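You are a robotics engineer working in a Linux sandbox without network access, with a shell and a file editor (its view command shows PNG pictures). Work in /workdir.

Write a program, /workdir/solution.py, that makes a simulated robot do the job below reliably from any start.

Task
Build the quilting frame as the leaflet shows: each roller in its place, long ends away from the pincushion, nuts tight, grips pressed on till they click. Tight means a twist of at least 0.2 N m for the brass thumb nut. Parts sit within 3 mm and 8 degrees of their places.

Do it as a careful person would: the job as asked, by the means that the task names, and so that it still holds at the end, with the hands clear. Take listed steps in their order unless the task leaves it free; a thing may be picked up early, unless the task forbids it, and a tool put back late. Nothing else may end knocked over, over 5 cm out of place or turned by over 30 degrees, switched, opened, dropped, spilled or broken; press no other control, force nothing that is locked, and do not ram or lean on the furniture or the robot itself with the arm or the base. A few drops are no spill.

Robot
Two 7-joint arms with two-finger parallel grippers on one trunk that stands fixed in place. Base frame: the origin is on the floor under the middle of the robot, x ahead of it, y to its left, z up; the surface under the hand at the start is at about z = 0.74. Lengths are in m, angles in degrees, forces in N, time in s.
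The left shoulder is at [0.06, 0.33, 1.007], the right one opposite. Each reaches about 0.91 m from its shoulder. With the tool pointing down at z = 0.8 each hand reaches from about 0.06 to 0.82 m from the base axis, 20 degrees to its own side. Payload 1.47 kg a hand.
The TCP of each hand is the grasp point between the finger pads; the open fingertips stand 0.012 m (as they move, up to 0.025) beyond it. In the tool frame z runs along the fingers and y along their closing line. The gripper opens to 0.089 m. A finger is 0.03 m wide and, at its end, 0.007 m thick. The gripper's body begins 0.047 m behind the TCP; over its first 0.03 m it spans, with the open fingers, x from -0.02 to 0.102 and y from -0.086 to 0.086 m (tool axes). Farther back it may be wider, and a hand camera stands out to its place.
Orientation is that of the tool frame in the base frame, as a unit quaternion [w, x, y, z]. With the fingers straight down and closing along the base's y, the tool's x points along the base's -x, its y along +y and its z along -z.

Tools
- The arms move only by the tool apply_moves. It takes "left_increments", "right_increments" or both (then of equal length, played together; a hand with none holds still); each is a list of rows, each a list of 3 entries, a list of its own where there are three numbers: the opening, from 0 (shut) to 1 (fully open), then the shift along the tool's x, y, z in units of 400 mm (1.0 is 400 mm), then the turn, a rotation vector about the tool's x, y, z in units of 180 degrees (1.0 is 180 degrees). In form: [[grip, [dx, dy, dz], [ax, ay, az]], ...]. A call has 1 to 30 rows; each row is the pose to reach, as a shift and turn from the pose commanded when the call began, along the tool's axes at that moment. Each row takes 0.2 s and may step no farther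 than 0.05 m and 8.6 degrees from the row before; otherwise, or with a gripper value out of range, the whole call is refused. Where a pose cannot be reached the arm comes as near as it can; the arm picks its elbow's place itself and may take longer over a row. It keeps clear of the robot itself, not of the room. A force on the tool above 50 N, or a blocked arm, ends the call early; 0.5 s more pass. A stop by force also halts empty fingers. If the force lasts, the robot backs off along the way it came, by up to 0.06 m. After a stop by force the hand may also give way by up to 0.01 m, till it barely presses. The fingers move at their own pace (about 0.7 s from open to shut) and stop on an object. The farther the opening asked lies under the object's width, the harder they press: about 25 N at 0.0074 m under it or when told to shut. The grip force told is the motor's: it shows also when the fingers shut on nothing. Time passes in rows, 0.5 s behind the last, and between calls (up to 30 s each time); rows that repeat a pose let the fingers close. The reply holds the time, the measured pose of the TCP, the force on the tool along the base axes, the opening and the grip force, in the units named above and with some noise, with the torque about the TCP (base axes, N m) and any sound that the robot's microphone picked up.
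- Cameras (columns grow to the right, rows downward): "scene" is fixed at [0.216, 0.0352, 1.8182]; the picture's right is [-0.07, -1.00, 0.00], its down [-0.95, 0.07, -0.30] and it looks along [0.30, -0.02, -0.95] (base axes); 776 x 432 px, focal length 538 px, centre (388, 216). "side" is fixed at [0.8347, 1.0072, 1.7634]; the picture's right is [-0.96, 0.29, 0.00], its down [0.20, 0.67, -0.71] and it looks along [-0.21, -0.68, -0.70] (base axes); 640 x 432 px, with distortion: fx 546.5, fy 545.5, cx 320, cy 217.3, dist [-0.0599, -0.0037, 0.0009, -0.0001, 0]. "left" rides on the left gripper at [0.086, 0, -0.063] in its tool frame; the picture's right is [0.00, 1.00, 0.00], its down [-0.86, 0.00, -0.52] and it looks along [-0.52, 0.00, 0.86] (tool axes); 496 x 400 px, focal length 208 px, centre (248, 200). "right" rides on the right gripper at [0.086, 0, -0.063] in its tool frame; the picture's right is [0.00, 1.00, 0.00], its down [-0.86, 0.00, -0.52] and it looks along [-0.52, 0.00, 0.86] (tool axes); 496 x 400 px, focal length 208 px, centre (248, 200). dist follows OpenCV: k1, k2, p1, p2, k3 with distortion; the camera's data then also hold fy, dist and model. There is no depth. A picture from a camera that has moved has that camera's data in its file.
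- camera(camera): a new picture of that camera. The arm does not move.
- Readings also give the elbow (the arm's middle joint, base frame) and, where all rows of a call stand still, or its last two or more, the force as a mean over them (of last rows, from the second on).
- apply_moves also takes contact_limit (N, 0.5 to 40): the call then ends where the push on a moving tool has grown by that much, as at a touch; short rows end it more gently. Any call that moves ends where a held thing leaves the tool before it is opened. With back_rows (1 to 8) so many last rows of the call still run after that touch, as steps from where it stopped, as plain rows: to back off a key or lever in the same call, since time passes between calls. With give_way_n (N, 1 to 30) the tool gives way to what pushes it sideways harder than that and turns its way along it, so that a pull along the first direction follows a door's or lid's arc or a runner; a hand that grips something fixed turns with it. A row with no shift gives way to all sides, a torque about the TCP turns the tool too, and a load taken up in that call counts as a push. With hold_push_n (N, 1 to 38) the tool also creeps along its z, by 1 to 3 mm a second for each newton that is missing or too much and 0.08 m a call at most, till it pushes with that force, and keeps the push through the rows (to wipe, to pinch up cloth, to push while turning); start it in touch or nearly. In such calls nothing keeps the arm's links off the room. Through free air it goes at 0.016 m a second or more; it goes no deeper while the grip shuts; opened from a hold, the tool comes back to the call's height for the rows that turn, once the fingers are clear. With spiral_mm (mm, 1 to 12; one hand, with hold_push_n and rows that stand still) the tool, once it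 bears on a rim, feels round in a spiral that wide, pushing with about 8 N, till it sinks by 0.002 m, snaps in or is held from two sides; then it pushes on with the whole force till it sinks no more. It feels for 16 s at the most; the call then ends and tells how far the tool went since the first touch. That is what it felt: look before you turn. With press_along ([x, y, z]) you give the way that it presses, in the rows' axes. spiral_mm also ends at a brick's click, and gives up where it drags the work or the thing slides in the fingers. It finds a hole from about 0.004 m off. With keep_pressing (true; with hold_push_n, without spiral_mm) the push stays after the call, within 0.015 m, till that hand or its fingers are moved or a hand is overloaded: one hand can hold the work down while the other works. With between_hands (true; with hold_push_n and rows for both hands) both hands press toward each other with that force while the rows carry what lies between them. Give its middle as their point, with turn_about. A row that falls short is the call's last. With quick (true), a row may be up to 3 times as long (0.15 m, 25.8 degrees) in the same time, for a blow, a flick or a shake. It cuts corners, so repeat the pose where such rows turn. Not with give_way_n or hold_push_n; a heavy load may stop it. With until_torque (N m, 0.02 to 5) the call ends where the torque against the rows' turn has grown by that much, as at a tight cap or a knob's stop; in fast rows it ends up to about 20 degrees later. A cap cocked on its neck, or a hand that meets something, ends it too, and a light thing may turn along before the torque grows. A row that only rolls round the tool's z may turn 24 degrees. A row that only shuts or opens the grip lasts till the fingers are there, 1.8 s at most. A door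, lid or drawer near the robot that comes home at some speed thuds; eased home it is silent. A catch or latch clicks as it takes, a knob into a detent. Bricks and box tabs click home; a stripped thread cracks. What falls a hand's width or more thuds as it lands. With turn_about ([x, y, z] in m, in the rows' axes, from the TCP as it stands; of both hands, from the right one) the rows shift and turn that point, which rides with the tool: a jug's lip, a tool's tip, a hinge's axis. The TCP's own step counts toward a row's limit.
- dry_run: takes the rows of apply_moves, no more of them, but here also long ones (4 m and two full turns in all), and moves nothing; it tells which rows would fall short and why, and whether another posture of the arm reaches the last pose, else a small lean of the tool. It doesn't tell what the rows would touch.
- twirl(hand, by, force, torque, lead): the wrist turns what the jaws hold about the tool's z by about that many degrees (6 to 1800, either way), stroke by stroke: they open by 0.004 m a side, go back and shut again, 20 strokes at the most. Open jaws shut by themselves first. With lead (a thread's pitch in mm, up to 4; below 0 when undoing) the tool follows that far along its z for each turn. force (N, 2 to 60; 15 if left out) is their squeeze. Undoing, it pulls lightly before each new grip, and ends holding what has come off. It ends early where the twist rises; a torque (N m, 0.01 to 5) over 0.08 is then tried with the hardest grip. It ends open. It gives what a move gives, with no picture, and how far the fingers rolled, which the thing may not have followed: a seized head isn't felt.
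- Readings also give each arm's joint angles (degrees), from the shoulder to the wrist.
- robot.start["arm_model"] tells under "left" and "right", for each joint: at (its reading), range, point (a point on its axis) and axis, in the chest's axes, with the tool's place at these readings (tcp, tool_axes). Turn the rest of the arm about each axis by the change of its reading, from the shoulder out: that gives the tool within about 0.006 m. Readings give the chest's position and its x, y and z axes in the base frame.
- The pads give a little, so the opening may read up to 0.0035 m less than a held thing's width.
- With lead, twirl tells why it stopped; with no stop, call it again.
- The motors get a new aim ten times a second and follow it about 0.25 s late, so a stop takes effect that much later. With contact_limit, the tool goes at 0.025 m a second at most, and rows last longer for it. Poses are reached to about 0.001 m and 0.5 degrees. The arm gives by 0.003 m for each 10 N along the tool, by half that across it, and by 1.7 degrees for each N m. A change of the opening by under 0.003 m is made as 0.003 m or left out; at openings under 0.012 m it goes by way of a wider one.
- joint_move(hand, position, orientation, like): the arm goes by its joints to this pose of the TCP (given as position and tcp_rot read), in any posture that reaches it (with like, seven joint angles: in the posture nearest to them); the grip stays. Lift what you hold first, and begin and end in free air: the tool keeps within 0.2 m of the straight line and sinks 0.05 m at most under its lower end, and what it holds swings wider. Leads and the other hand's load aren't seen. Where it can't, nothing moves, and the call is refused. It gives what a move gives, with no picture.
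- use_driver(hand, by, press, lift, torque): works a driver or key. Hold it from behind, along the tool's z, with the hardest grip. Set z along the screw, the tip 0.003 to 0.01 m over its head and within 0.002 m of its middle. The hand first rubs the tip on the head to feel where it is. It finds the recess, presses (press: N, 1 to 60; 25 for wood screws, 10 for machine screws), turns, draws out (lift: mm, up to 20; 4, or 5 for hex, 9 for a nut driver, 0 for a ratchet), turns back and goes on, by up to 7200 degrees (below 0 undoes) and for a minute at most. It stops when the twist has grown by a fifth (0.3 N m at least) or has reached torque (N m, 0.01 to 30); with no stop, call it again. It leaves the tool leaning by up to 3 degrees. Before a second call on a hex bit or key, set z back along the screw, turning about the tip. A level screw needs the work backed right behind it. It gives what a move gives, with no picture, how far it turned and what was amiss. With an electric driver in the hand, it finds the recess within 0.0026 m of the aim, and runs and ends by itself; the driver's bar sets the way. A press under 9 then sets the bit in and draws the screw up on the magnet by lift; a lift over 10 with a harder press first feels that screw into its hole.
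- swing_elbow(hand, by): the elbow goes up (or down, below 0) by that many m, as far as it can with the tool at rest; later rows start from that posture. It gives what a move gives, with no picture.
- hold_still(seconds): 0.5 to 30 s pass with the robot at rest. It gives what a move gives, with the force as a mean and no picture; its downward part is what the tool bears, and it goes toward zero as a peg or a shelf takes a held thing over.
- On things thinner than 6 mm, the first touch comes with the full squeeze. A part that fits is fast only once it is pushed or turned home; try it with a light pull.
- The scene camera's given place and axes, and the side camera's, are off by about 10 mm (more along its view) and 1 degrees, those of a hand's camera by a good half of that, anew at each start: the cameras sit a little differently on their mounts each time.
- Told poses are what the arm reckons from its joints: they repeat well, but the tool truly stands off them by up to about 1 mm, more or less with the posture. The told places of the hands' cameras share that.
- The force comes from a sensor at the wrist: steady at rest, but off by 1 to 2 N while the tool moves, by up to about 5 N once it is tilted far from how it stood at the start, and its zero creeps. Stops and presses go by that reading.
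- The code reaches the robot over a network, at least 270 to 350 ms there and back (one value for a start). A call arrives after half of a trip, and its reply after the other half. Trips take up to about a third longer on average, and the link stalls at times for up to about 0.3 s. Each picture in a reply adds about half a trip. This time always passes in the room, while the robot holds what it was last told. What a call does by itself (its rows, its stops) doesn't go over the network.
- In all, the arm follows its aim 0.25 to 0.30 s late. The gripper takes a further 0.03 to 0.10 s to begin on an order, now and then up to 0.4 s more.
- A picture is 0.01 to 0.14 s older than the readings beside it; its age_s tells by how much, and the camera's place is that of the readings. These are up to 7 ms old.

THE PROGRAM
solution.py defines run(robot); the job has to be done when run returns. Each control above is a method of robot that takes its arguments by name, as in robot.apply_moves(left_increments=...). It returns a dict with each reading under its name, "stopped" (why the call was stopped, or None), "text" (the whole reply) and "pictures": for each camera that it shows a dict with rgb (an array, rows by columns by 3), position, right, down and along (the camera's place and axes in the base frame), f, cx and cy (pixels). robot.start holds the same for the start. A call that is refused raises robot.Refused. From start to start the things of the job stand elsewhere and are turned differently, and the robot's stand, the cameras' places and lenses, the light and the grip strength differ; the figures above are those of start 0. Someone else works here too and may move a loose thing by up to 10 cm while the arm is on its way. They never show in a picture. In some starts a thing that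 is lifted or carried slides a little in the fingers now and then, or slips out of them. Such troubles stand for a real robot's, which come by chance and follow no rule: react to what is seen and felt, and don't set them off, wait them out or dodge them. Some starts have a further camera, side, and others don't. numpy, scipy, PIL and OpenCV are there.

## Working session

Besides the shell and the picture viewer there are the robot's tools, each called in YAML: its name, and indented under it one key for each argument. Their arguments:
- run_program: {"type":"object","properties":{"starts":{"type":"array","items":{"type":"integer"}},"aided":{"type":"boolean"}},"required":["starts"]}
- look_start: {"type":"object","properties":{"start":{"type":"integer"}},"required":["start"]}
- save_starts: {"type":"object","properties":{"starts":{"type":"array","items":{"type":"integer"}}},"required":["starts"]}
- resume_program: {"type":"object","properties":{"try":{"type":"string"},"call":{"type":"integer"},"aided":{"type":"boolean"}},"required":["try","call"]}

Start 0 reads:
t: 0.0
left_position: [0.4431, 0.1347, 1.0631]
left_tcp_rot: [0.0, -0.001, 1.0, 0.0]
left_ft_force: [0.0, 0.0, 0.0]
left_torque: [0.0, 0.0, 0.0]
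left_opening: 0.0888
left_grasp_force: 0.1
left_joint angles: [42.2, -9.9, -13.8, 111.5, -2.4, 78.1, -150.8]
left_elbow: [0.0681, 0.3399, 1.3041]
right_position: [0.4171, -0.1993, 1.0734]
right_tcp_rot: [0.0, 0.0, 1.0, 0.002]
right_ft_force: [0.0, 0.0, 0.0]
right_torque: [0.0, 0.0, 0.0]
right_opening: 0.0888
right_grasp_force: 0.0
right_joint angles: [35.1, -19.7, -12.5, 118.7, -4.1, 80.5, -155.9]
right_elbow: [0.0251, -0.3681, 1.3]
chest position: [0.0, 0.0001, 1.0069]
chest axes: [[1.0, 0.0004, 0.0], [-0.0004, 1.0, 0.0], [0.0, 0.0, 1.0]]
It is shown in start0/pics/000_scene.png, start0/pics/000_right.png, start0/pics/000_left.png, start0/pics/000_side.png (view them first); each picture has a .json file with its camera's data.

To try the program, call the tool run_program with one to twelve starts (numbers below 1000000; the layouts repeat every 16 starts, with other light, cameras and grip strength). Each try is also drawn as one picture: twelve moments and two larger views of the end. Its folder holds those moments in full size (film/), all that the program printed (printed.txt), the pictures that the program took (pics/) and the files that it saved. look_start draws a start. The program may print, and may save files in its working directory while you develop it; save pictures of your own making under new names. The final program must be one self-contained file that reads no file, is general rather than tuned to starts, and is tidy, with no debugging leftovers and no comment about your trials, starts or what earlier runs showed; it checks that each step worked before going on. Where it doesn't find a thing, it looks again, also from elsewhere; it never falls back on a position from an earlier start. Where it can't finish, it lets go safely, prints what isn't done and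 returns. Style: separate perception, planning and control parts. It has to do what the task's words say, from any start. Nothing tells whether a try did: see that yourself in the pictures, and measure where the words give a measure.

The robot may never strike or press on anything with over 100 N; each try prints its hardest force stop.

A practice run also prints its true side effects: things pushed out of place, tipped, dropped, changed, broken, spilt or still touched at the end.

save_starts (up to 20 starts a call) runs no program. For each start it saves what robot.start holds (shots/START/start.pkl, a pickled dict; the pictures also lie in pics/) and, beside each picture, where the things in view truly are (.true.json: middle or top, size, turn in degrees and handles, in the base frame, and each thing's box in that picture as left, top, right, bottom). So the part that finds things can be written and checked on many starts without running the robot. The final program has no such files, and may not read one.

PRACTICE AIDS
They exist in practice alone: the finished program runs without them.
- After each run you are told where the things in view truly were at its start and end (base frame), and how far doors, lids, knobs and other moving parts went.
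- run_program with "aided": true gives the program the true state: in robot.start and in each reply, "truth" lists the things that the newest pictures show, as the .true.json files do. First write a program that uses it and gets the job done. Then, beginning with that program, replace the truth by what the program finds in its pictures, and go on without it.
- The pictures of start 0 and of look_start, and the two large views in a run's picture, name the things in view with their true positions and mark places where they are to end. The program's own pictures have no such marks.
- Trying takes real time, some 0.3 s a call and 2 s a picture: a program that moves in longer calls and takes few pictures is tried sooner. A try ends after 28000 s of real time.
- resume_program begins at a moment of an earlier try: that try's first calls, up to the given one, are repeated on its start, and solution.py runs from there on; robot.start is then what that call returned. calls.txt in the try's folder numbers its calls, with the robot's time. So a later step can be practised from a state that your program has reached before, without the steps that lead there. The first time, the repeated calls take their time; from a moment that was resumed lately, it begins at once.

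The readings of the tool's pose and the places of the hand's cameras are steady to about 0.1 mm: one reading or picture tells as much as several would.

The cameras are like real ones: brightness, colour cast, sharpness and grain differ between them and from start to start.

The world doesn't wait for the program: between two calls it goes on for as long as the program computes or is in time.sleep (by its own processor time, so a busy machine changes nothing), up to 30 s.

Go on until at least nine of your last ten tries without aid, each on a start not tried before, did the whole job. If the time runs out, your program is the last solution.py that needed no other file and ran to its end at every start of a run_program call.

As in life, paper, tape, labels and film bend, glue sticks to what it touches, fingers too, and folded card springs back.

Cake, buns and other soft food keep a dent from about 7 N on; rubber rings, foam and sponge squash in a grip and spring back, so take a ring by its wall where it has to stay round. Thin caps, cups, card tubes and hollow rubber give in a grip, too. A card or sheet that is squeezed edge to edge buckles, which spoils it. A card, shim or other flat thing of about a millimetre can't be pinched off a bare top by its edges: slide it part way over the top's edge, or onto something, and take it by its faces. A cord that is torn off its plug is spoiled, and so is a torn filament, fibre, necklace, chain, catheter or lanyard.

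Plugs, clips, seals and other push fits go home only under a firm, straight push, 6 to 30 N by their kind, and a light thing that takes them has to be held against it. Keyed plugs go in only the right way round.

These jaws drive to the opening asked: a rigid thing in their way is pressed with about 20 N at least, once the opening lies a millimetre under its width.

```bash
cd /workdir; ls -laR . | head -60; for f in start0/pics/*.json; do echo $f; cat $f; echo; done; nproc; free -g; python3 -c "import cv2, scipy, numpy; print(cv2.__version__, scipy.__version__, numpy.__version__)"; pip list 2>/dev/null
```

```text
.:
total 16
drwxr-xr-x  4 agent agent 4096 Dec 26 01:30 .
drwxr-xr-x 22 root  root  4096 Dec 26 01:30 ..
drwxr-xr-x  2 agent agent 4096 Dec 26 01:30 pics
drwxr-xr-x  3 agent agent 4096 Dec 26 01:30 start0

./pics:
total 8
drwxr-xr-x 2 agent agent 4096 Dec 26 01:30 .
drwxr-xr-x 4 agent agent 4096 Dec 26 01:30 ..

./start0:
total 12
drwxr-xr-x 3 agent agent 4096 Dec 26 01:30 .
drwxr-xr-x 4 agent agent 4096 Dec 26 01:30 ..
drwxr-xr-x 2 agent agent 4096 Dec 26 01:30 pics

./start0/pics:
total 1564
drwxr-xr-x 2 agent agent   4096 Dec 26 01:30 .
drwxr-xr-x 3 agent agent   4096 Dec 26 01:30 ..
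-rw-r--r-- 1 agent agent    196 Jan  1  1970 000_left.json
-rw-r--r-- 1 agent agent 322928 Jan  1  1970 000_left.png
-rw-r--r-- 1 agent agent    195 Jan  1  1970 000_right.json
-rw-r--r-- 1 agent agent 296652 Jan  1  1970 000_right.png
-rw-r--r-- 1 agent agent    197 Jan  1  1970 000_scene.json
-rw-r--r-- 1 agent agent 556118 Jan  1  1970 000_scene.png
-rw-r--r-- 1 agent agent    276 Jan  1  1970 000_side.json
-rw-r--r-- 1 agent agent 393269 Jan  1  1970 000_side.png
start0/pics/000_left.json
{"position": [0.3577, 0.1349, 1.1266], "right": [-0.0013, 1.0, -0.0016], "down": [0.8559, 0.0019, 0.5171], "along": [0.5171, -0.0007, -0.8559], "f": 207.9, "cx": 248.0, "cy": 200.0, "age_s": 0.05}
start0/pics/000_right.json
{"position": [0.331, -0.1989, 1.1365], "right": [0.0012, 1.0, 0.0018], "down": [0.8564, -0.0019, 0.5165], "along": [0.5165, 0.0009, -0.8564], "f": 207.9, "cx": 248.0, "cy": 200.0, "age_s": 0.022}
start0/pics/000_scene.json
{"position": [0.216, 0.0352, 1.8182], "right": [-0.0749, -0.9972, 0.0], "down": [-0.9523, 0.0715, -0.2967], "along": [0.2959, -0.0222, -0.955], "f": 537.9, "cx": 388.0, "cy": 216.0, "age_s": 0.036}
start0/pics/000_side.json
{"position": [0.8347, 1.0072, 1.7634], "right": [-0.9573, 0.2891, 0.0], "down": [0.2029, 0.672, -0.7122], "along": [-0.2059, -0.6818, -0.702], "f": 546.5, "cx": 320.0, "cy": 217.3, "fy": 545.5, "dist": [-0.0599, -0.0037, 0.0009, -0.0001, 0], "model": "radial", "age_s": 0.023}
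2
               total        used        free      shared  buff/cache   available
Mem:               3           0           3           0           0           3
Swap:              0           0           0
4.12.0 1.16.1 2.3.5
```

View /workdir/start0/pics/000_scene.png

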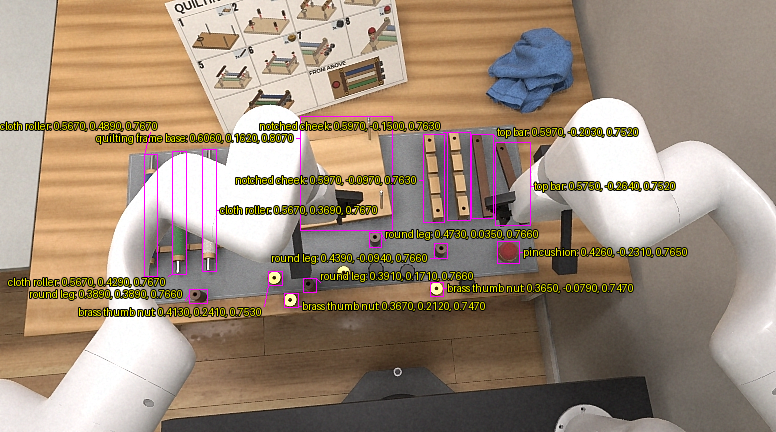

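View /workdir/start0/pics/000_side.png

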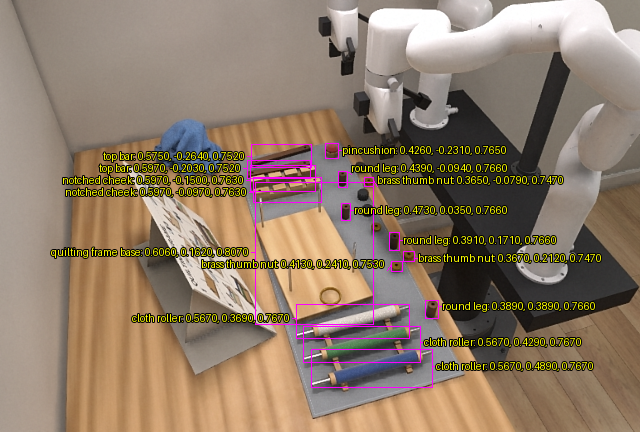

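View /workdir/start0/pics/000_left.png

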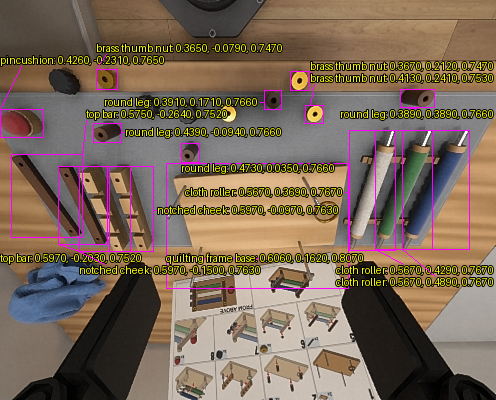

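View /workdir/start0/pics/000_right.png

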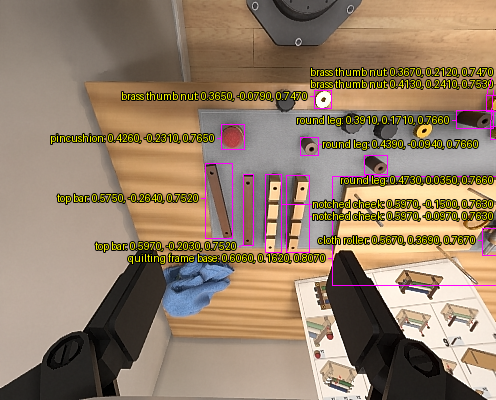

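save_starts:
  starts: [0,1,2,3,4,5,6,7,8,9,10,11,12,13,14,15]

```text
shots/0: start.pkl, pics/000_scene.true.json, pics/000_right.true.json, pics/000_left.true.json, pics/000_side.true.json
shots/1: start.pkl, pics/000_scene.true.json, pics/000_right.true.json, pics/000_left.true.json, pics/000_side.true.json
shots/2: start.pkl, pics/000_scene.true.json, pics/000_right.true.json, pics/000_left.true.json, pics/000_side.true.json
shots/3: start.pkl, pics/000_scene.true.json, pics/000_right.true.json, pics/000_left.true.json, pics/000_side.true.json
shots/4: start.pkl, pics/000_scene.true.json, pics/000_right.true.json, pics/000_left.true.json, pics/000_side.true.json
shots/5: start.pkl, pics/000_scene.true.json, pics/000_right.true.json, pics/000_left.true.json, pics/000_side.true.json
shots/6: start.pkl, pics/000_scene.true.json, pics/000_right.true.json, pics/000_left.true.json, pics/000_side.true.json
shots/7: start.pkl, pics/000_scene.true.json, pics/000_right.true.json, pics/000_left.true.json, pics/000_side.true.json
shots/8: start.pkl, pics/000_scene.true.json, pics/000_right.true.json, pics/000_left.true.json, pics/000_side.true.json
shots/9: start.pkl, pics/000_scene.true.json, pics/000_right.true.json, pics/000_left.true.json, pics/000_side.true.json
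shots/10: start.pkl, pics/000_scene.true.json, pics/000_right.true.json, pics/000_left.true.json, pics/000_side.true.json
shots/11: start.pkl, pics/000_scene.true.json, pics/000_right.true.json, pics/000_left.true.json, pics/000_side.true.json
shots/12: start.pkl, pics/000_scene.true.json, pics/000_right.true.json, pics/000_left.true.json, pics/000_side.true.json
shots/13: start.pkl, pics/000_scene.true.json, pics/000_right.true.json, pics/000_left.true.json, pics/000_side.true.json
shots/14: start.pkl, pics/000_scene.true.json, pics/000_right.true.json, pics/000_left.true.json, pics/000_side.true.json
shots/15: start.pkl, pics/000_scene.true.json, pics/000_right.true.json, pics/000_left.true.json, pics/000_side.true.json
```

```bash
cd /workdir; ls -R shots/0; cat shots/0/pics/000_scene.true.json; echo; python3 -c "
import pickle
d=pickle.load(open('shots/0/start.pkl','rb'))
for k,v in d.items():
    if k=='pictures':
        for c,p in v.items(): print(c,{a:(b if a!='rgb' else b.shape) for a,b in p.items()})
    else: print(k,':',v)
"
```

```text
shots/0:
pics
start.pkl

shots/0/pics:
000_left.json
000_left.png
000_left.true.json
000_right.json
000_right.png
000_right.true.json
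000_scene.json
000_scene.png
000_scene.true.json
000_side.json
000_side.png
000_side.true.json
{"time_s": 0.0, "things": [{"name": "quilting frame base", "centre": [0.606, 0.162, 0.807], "size": [0.32, 0.19, 0.122], "yaw": -86.0, "tilt": 0, "foot_top_z": [0.746, 0.868], "box": [300, 116, 392, 230]}, {"name": "round leg", "centre": [0.389, 0.389, 0.766], "size": [0.022, 0.021, 0.04], "yaw": 14.0, "tilt": 0, "foot_top_z": [0.746, 0.786], "box": [189, 289, 207, 303]}, {"name": "round leg", "centre": [0.391, 0.171, 0.766], "size": [0.022, 0.021, 0.04], "yaw": -88.0, "tilt": 0, "foot_top_z": [0.746, 0.786], "box": [303, 278, 316, 292]}, {"name": "round leg", "centre": [0.439, -0.094, 0.766], "size": [0.022, 0.021, 0.04], "yaw": 164.0, "tilt": 0, "foot_top_z": [0.746, 0.786], "box": [434, 243, 447, 258]}, {"name": "round leg", "centre": [0.473, 0.035, 0.766], "size": [0.022, 0.021, 0.04], "yaw": -101.0, "tilt": 0, "foot_top_z": [0.746, 0.786], "box": [369, 232, 381, 247]}, {"name": "notched cheek", "centre": [0.597, -0.097, 0.763], "size": [0.02, 0.185, 0.034], "yaw": -90.0, "tilt": 0, "foot_top_z": [0.746, 0.78], "box": [423, 134, 444, 222]}, {"name": "top bar", "centre": [0.597, -0.203, 0.752], "size": [0.02, 0.185, 0.012], "yaw": -90.0, "tilt": 0, "foot_top_z": [0.746, 0.758], "box": [471, 134, 493, 218]}, {"name": "notched cheek", "centre": [0.597, -0.15, 0.763], "size": [0.02, 0.185, 0.034], "yaw": -90.0, "tilt": 0, "foot_top_z": [0.746, 0.78], "box": [447, 132, 470, 220]}, {"name": "top bar", "centre": [0.575, -0.264, 0.752], "size": [0.02, 0.185, 0.012], "yaw": -82.0, "tilt": 0, "foot_top_z": [0.746, 0.758], "box": [495, 142, 530, 225]}, {"name": "cloth roller", "centre": [0.567, 0.429, 0.767], "size": [0.026, 0.026, 0.26], "yaw": 90.0, "tilt": 90, "foot_top_z": [0.753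, 0.781], "box": [172, 151, 186, 274]}, {"name": "cloth roller", "centre": [0.567, 0.369, 0.767], "size": [0.026, 0.026, 0.26], "yaw": 90.0, "tilt": 90, "foot_top_z": [0.753, 0.781], "box": [202, 149, 216, 271]}, {"name": "cloth roller", "centre": [0.567, 0.489, 0.767], "size": [0.026, 0.026, 0.26], "yaw": 90.0, "tilt": 90, "foot_top_z": [0.753, 0.781], "box": [144, 154, 157, 276]}, {"name": "pincushion", "centre": [0.426, -0.231, 0.765], "size": [0.04, 0.04, 0.038], "yaw": 162.0, "tilt": 0, "foot_top_z": [0.746, 0.784], "box": [497, 241, 519, 263]}, {"name": "brass thumb nut", "centre": [0.413, 0.241, 0.753], "size": [0.026, 0.026, 0.015], "yaw": -61.0, "tilt": 0, "foot_top_z": [0.746, 0.761], "box": [268, 271, 282, 285]}, {"name": "brass thumb nut", "centre": [0.367, 0.212, 0.747], "size": [0.026, 0.026, 0.015], "yaw": -13.0, "tilt": 0, "foot_top_z": [0.74, 0.755], "box": [284, 293, 298, 307]}, {"name": "brass thumb nut", "centre": [0.365, -0.079, 0.747], "size": [0.026, 0.026, 0.015], "yaw": -87.0, "tilt": 0, "foot_top_z": [0.74, 0.755], "box": [430, 282, 443, 296]}]}
stopped : None
text : t: 0.0
left_position: [0.4431, 0.1347, 1.0631]
left_tcp_rot: [0.0, -0.001, 1.0, 0.0]
left_ft_force: [0.0, 0.0, 0.0]
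left_torque: [0.0, 0.0, 0.0]
left_opening: 0.0888
left_grasp_force: 0.1
left_joint angles: [42.2, -9.9, -13.8, 111.5, -2.4, 78.1, -150.8]
left_elbow: [0.0681, 0.3399, 1.3041]
right_position: [0.4171, -0.1993, 1.0734]
right_tcp_rot: [0.0, 0.0, 1.0, 0.002]
right_ft_force: [0.0, 0.0, 0.0]
right_torque: [0.0, 0.0, 0.0]
right_opening: 0.0888
right_grasp_force: 0.0
right_joint angles: [35.1, -19.7, -12.5, 118.7, -4.1, 80.5, -155.9]
right_elbow: [0.0251, -0.3681, 1.3]
chest position: [0.0, 0.0001, 1.0069]
chest axes: [[1.0, 0.0004, 0.0], [-0.0004, 1.0, 0.0], [0.0, 0.0, 1.0]]
t : 0.0
left_position : [0.4431, 0.1347, 1.0631]
left_tcp_rot : [0.0, -0.001, 1.0, 0.0]
left_ft_force : [0.0, 0.0, 0.0]
left_torque : [0.0, 0.0, 0.0]
left_opening : 0.0888
left_grasp_force : 0.1
left_joint angles : [42.2, -9.9, -13.8, 111.5, -2.4, 78.1, -150.8]
left_elbow : [0.0681, 0.3399, 1.3041]
right_position : [0.4171, -0.1993, 1.0734]
right_tcp_rot : [0.0, 0.0, 1.0, 0.002]
right_ft_force : [0.0, 0.0, 0.0]
right_torque : [0.0, 0.0, 0.0]
right_opening : 0.0888
right_grasp_force : 0.0
right_joint angles : [35.1, -19.7, -12.5, 118.7, -4.1, 80.5, -155.9]
right_elbow : [0.0251, -0.3681, 1.3]
chest position : [0.0, 0.0001, 1.0069]
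chest axes : [[1.0, 0.0004, 0.0], [-0.0004, 1.0, 0.0], [0.0, 0.0, 1.0]]
scene {'position': array([0.216 , 0.0352, 1.8182]), 'right': array([-0.0749, -0.9972,  0.    ]), 'down': array([-0.9523,  0.0715, -0.2967]), 'along': array([ 0.2959, -0.0222, -0.955 ]), 'f': 537.9, 'cx': 388.0, 'cy': 216.0, 'age_s': 0.036, 'rgb': (432, 776, 3)}
right {'position': array([ 0.331 , -0.1989,  1.1365]), 'right': array([0.0012, 1.    , 0.0018]), 'down': array([ 0.8564, -0.0019,  0.5165]), 'along': array([ 0.5165,  0.0009, -0.8564]), 'f': 207.9, 'cx': 248.0, 'cy': 200.0, 'age_s': 0.022, 'rgb': (400, 496, 3)}
left {'position': array([0.3577, 0.1349, 1.1266]), 'right': array([-0.0013,  1.    , -0.0016]), 'down': array([0.8559, 0.0019, 0.5171]), 'along': array([ 5.171e-01, -7.000e-04, -8.559e-01]), 'f': 207.9, 'cx': 248.0, 'cy': 200.0, 'age_s': 0.05, 'rgb': (400, 496, 3)}
side {'position': array([0.8347, 1.0072, 1.7634]), 'right': array([-0.9573,  0.2891,  0.    ]), 'down': array([ 0.2029,  0.672 , -0.7122]), 'along': array([-0.2059, -0.6818, -0.702 ]), 'f': 546.5, 'cx': 320.0, 'cy': 217.3, 'fy': 545.5, 'dist': array([-0.0599, -0.0037,  0.0009, -0.0001,  0.    ]), 'model': 'radial', 'age_s': 0.023, 'rgb': (432, 640, 3)}
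arm_model : {'left': {'at': [42.16, -9.94, -13.76, 111.52, -2.4, 78.11, -150.83], 'range': [[-175.0, 175.0], [-116.0, 118.0], [-175.0, 175.0], [-3.0, 181.0], [-175.0, 175.0], [-95.0, 178.0], [-175.0, 175.0]], 'point': [[0.06, 0.33, 0.0], [0.06, 0.33, 0.0], [0.0225, 0.3639, 0.2886], [0.0681, 0.3395, 0.2974], [0.3765, 0.1716, 0.3029], [0.3765, 0.1716, 0.3029], [0.443, 0.1346, 0.2059]], 'axis': [[0.0, 0.0, -1.0], [0.6712, 0.7413, 0.0], [0.1279, -0.1158, -0.985], [0.4783, 0.8772, -0.041], [-0.8552, 0.4759, 0.2053], [0.4863, 0.8738, 0.0], [-0.0007, 0.0004, 1.0]], 'slides': [False, False, False, False, False, False, False], 'tcp': [0.4431, 0.1345, 0.0561], 'tool_axes': [[-1.0, -0.0013, -0.0007], [-0.0013, 1.0, -0.0004], [0.0007, -0.0004, -1.0]]}, 'right': {'at': [35.14, -19.72, -12.53, 118.74, -4.09, 80.51, -155.94], 'range': [[-175.0, 175.0], [-116.0, 118.0], [-175.0, 175.0], [-3.0, 181.0], [-175.0, 175.0], [-95.0, 178.0], [-175.0, 175.0]], 'point': [[0.06, -0.33, 0.0], [0.06, -0.33, 0.0], [-0.0208, -0.3869, 0.2758], [0.0252, -0.3684, 0.2931], [0.3477, -0.231, 0.3132], [0.3477, -0.231, 0.3132], [0.4171, -0.1998, 0.2163]], 'axis': [[0.0, 0.0, 1.0], [-0.5756, 0.8178, 0.0], [-0.2759, -0.1942, 0.9414], [-0.3948, 0.9158, 0.0732], [0.9011, 0.4015, -0.1639], [-0.4066, 0.9136, 0.0028], [-0.0003, 0.0029, -1.0]], 'slides': [False, False, False, False, False, False, False], 'tcp': [0.4171, -0.1994, 0.0665], 'tool_axes': [[-1.0, 0.0011, 0.0003], [0.0011, 1.0, 0.003], [-0.0003, 0.0029, -1.0]]}}
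```

View /workdir/shots/0/pics/000_scene.png

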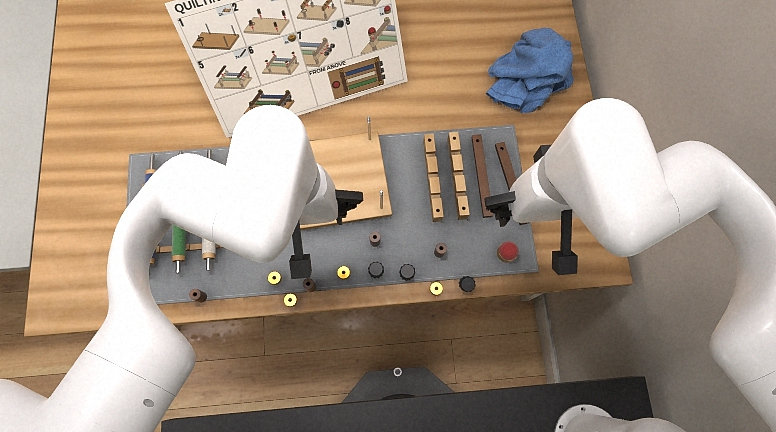

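```bash
cd /workdir; python3 -c "
import json,glob
for s in range(16):
    print('---',s)
    seen={}
    for c in ['scene','left','right','side']:
        try: d=json.load(open(f'shots/{s}/pics/000_{c}.true.json'))
        except Exception as e: print('no',c); continue
        for t in d['things']:
            k=(t['name'],tuple(t['centre']))
            seen.setdefault(k,[t,[]])[1].append(c[:2])
    for k in sorted(seen):
        t=seen[k][0]
        print(t['name'],t['centre'],t['size'] if s<2 else '',t['yaw'],t['tilt'],t['foot_top_z'],{a:b for a,b in t.items() if a not in('name','centre','size','yaw','tilt','foot_top_z','box')} or '')
" | head -120
python3 -c "
from PIL import Image
for j in range(4):
    im=Image.new('RGB',(776*2,432*2))
    for i in range(4):
        im.paste(Image.open(f'shots/{j*4+i}/pics/000_scene.png'),((i%2)*776,(i//2)*432))
    im.save(f'pics/sc{j}.png')
"
```

```text
--- 0
brass thumb nut [0.365, -0.079, 0.747] [0.026, 0.026, 0.015] -87.0 0 [0.74, 0.755] 
brass thumb nut [0.367, 0.212, 0.747] [0.026, 0.026, 0.015] -13.0 0 [0.74, 0.755] 
brass thumb nut [0.413, 0.241, 0.753] [0.026, 0.026, 0.015] -61.0 0 [0.746, 0.761] 
cloth roller [0.567, 0.369, 0.767] [0.026, 0.026, 0.26] 90.0 90 [0.753, 0.781] 
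cloth roller [0.567, 0.429, 0.767] [0.026, 0.026, 0.26] 90.0 90 [0.753, 0.781] 
cloth roller [0.567, 0.489, 0.767] [0.026, 0.026, 0.26] 90.0 90 [0.753, 0.781] 
notched cheek [0.597, -0.15, 0.763] [0.02, 0.185, 0.034] -90.0 0 [0.746, 0.78] 
notched cheek [0.597, -0.097, 0.763] [0.02, 0.185, 0.034] -90.0 0 [0.746, 0.78] 
pincushion [0.426, -0.231, 0.765] [0.04, 0.04, 0.038] 162.0 0 [0.746, 0.784] 
quilting frame base [0.606, 0.162, 0.807] [0.32, 0.19, 0.122] -86.0 0 [0.746, 0.868] 
round leg [0.389, 0.389, 0.766] [0.022, 0.021, 0.04] 14.0 0 [0.746, 0.786] 
round leg [0.391, 0.171, 0.766] [0.022, 0.021, 0.04] -88.0 0 [0.746, 0.786] 
round leg [0.439, -0.094, 0.766] [0.022, 0.021, 0.04] 164.0 0 [0.746, 0.786] 
round leg [0.473, 0.035, 0.766] [0.022, 0.021, 0.04] -101.0 0 [0.746, 0.786] 
top bar [0.575, -0.264, 0.752] [0.02, 0.185, 0.012] -82.0 0 [0.746, 0.758] 
top bar [0.597, -0.203, 0.752] [0.02, 0.185, 0.012] -90.0 0 [0.746, 0.758] 
--- 1
brass thumb nut [0.314, 0.227, 0.747] [0.026, 0.026, 0.015] -130.0 0 [0.74, 0.755] 
brass thumb nut [0.324, 0.054, 0.748] [0.026, 0.026, 0.015] -69.0 4 [0.739, 0.757] 
brass thumb nut [0.395, 0.234, 0.753] [0.026, 0.026, 0.015] -145.0 0 [0.746, 0.761] 
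cloth roller [0.517, 0.319, 0.767] [0.026, 0.026, 0.26] 90.0 90 [0.753, 0.781] 
cloth roller [0.517, 0.379, 0.767] [0.026, 0.026, 0.26] 90.0 90 [0.753, 0.781] 
cloth roller [0.517, 0.439, 0.767] [0.026, 0.026, 0.26] 90.0 90 [0.753, 0.781] 
notched cheek [0.547, -0.2, 0.763] [0.02, 0.185, 0.034] -90.0 0 [0.746, 0.78] 
notched cheek [0.547, -0.147, 0.763] [0.02, 0.185, 0.034] -90.0 0 [0.746, 0.78] 
pincushion [0.42, -0.079, 0.765] [0.04, 0.04, 0.038] -85.0 0 [0.746, 0.784] 
quilting frame base [0.557, 0.088, 0.807] [0.32, 0.19, 0.122] -90.0 0 [0.746, 0.868] 
round leg [0.316, 0.132, 0.76] [0.022, 0.021, 0.04] -156.0 0 [0.74, 0.78] 
round leg [0.37, 0.053, 0.766] [0.022, 0.021, 0.04] -86.0 0 [0.746, 0.786] 
round leg [0.417, 0.053, 0.766] [0.022, 0.021, 0.04] -90.0 0 [0.746, 0.786] 
round leg [0.428, 0.182, 0.766] [0.022, 0.021, 0.04] 125.0 0 [0.746, 0.786] 
top bar [0.547, -0.253, 0.752] [0.02, 0.185, 0.012] -90.0 0 [0.746, 0.758] 
top bar [0.558, -0.358, 0.75] [0.02, 0.185, 0.012] -104.0 7 [0.74, 0.76] 
--- 2
brass thumb nut [0.315, 0.287, 0.747]  0.0 0 [0.74, 0.755] 
brass thumb nut [0.317, 0.131, 0.747]  4.0 0 [0.74, 0.755] 
brass thumb nut [0.356, 0.215, 0.753]  -155.0 0 [0.746, 0.761] 
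cloth roller [0.517, 0.319, 0.767]  90.0 90 [0.753, 0.781] 
cloth roller [0.517, 0.379, 0.767]  90.0 90 [0.753, 0.781] 
cloth roller [0.517, 0.439, 0.767]  90.0 90 [0.753, 0.781] 
notched cheek [0.547, -0.2, 0.763]  -90.0 0 [0.746, 0.78] 
notched cheek [0.547, -0.147, 0.763]  -90.0 0 [0.746, 0.78] 
pincushion [0.414, -0.047, 0.765]  -90.0 0 [0.746, 0.784] 
quilting frame base [0.557, 0.088, 0.807]  -90.0 0 [0.746, 0.868] 
round leg [0.318, 0.08, 0.76]  -101.0 0 [0.74, 0.78] 
round leg [0.406, -0.13, 0.766]  -43.0 0 [0.746, 0.786] 
round leg [0.426, 0.099, 0.766]  -175.0 0 [0.746, 0.786] 
round leg [0.431, 0.204, 0.766]  -137.0 0 [0.746, 0.786] 
top bar [0.547, -0.306, 0.752]  -90.0 0 [0.746, 0.758] 
top bar [0.654, -0.242, 0.752]  95.0 0 [0.746, 0.758] 
--- 3
brass thumb nut [0.418, 0.23, 0.747]  -66.0 0 [0.74, 0.755] 
brass thumb nut [0.425, 0.355, 0.751]  153.0 42 [0.734, 0.767] 
brass thumb nut [0.445, 0.014, 0.753]  54.0 0 [0.746, 0.761] 
cloth roller [0.617, 0.319, 0.767]  90.0 90 [0.753, 0.781] 
cloth roller [0.617, 0.379, 0.767]  90.0 90 [0.753, 0.781] 
cloth roller [0.617, 0.439, 0.767]  90.0 90 [0.753, 0.781] 
notched cheek [0.523, -0.176, 0.763]  -177.0 0 [0.746, 0.78] 
notched cheek [0.647, -0.147, 0.763]  -90.0 0 [0.746, 0.78] 
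pincushion [0.518, -0.002, 0.765]  -150.0 0 [0.746, 0.784] 
quilting frame base [0.657, 0.088, 0.807]  -90.0 0 [0.746, 0.868] 
round leg [0.517, 0.053, 0.766]  -90.0 0 [0.746, 0.786] 
round leg [0.517, 0.113, 0.766]  -90.0 0 [0.746, 0.786] 
round leg [0.517, 0.173, 0.766]  -90.0 0 [0.746, 0.786] 
round leg [0.517, 0.233, 0.766]  -90.0 0 [0.746, 0.786] 
top bar [0.602, -0.351, 0.751]  116.0 6 [0.74, 0.762] 
top bar [0.647, -0.253, 0.752]  -90.0 0 [0.746, 0.758] 
--- 4
brass thumb nut [0.472, 0.363, 0.75]  81.0 24 [0.737, 0.763] 
brass thumb nut [0.473, 0.283, 0.748]  84.0 3 [0.74, 0.756] 
brass thumb nut [0.529, 0.285, 0.753]  172.0 0 [0.746, 0.761] 
cloth roller [0.667, 0.369, 0.767]  90.0 90 [0.753, 0.781] 
cloth roller [0.667, 0.429, 0.767]  90.0 90 [0.753, 0.781] 
cloth roller [0.667, 0.489, 0.767]  90.0 90 [0.753, 0.781] 
notched cheek [0.697, -0.15, 0.763]  -90.0 0 [0.746, 0.78] 
notched cheek [0.697, -0.097, 0.763]  -90.0 0 [0.746, 0.78] 
pincushion [0.564, 0.003, 0.765]  -90.0 0 [0.746, 0.784] 
quilting frame base [0.707, 0.138, 0.807]  -90.0 0 [0.746, 0.868] 
round leg [0.495, 0.233, 0.766]  70.0 0 [0.746, 0.786] 
round leg [0.554, -0.047, 0.766]  -103.0 0 [0.746, 0.786] 
round leg [0.563, 0.074, 0.766]  -94.0 0 [0.746, 0.786] 
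round leg [0.567, 0.223, 0.766]  -90.0 0 [0.746, 0.786] 
top bar [0.626, -0.295, 0.752]  -53.0 5 [0.74, 0.764] 
top bar [0.697, -0.203, 0.752]  -90.0 0 [0.746, 0.758] 
--- 5
brass thumb nut [0.314, 0.115, 0.747]  68.0 0 [0.74, 0.755] 
brass thumb nut [0.316, 0.276, 0.753]  -89.0 90 [0.737, 0.768] 
brass thumb nut [0.377, 0.218, 0.753]  165.0 0 [0.746, 0.761] 
cloth roller [0.517, 0.319, 0.767]  90.0 90 [0.753, 0.781] 
cloth roller [0.517, 0.379, 0.767]  90.0 90 [0.753, 0.781] 
cloth roller [0.517, 0.439, 0.767]  90.0 90 [0.753, 0.781] 
notched cheek [0.503, -0.11, 0.763]  85.0 0 [0.746, 0.78] 
notched cheek [0.507, -0.186, 0.763]  -107.0 0 [0.746, 0.78] 
pincushion [0.414, -0.047, 0.765]  -90.0 0 [0.746, 0.784] 
quilting frame base [0.557, 0.088, 0.807]  -90.0 0 [0.746, 0.868] 
round leg [0.313, 0.175, 0.76]  16.0 0 [0.74, 0.78] 
round leg [0.315, -0.094, 0.76]  163.0 0 [0.74, 0.78] 
round leg [0.367, -0.033, 0.766]  28.0 0 [0.746, 0.786] 
round leg [0.428, 0.082, 0.766]  -145.0 0 [0.746, 0.786] 
top bar [0.547, -0.306, 0.752]  -90.0 0 [0.746, 0.758] 
top bar [0.547, -0.253, 0.752]  -90.0 0 [0.746, 0.758] 
--- 6
brass thumb nut [0.34, 0.398, 0.753]  56.0 0 [0.746, 0.761] 
brass thumb nut [0.341, 0.327, 0.753]  -46.0 0 [0.746, 0.761] 
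brass thumb nut [0.362, 0.193, 0.753]  147.0 0 [0.746, 0.761] 
cloth roller [0.517, 0.369, 0.767]  90.0 90 [0.753, 0.781] 
cloth roller [0.517, 0.429, 0.767]  90.0 90 [0.753, 0.781] 
cloth roller [0.517, 0.489, 0.767]  90.0 90 [0.753, 0.781] 
notched cheek [0.547, -0.15, 0.763]  -90.0 0 [0.746, 0.78] 
notched cheek [0.575, -0.097, 0.763]  99.0 0 [0.746, 0.78] 
pincushion [0.407, -0.033, 0.765]  -15.0 0 [0.746, 0.784] 
quilting frame base [0.557, 0.138, 0.807]  -90.0 0 [0.746, 0.868] 
round leg [0.404, 0.144, 0.766]  -47.0 0 [0.746, 0.786] 
round leg [0.411, 0.094, 0.766]  0.0 0 [0.746, 0.786] 
round leg [0.417, 0.283, 0.766]  -90.0 0 [0.746, 0.786] 
round leg [0.419, 0.24, 0.766]  -154.0 0 [0.746, 0.786] 
top bar [0.472, -0.295, 0.752]  -131.0 5 [0.74, 0.763] 
top bar [0.547, -0.203, 0.752]  -90.0 0 [0.746, 0.758] 
--- 7Exception ignored on flushing sys.stdout:
BrokenPipeError: [Errno 32] Broken pipe
```

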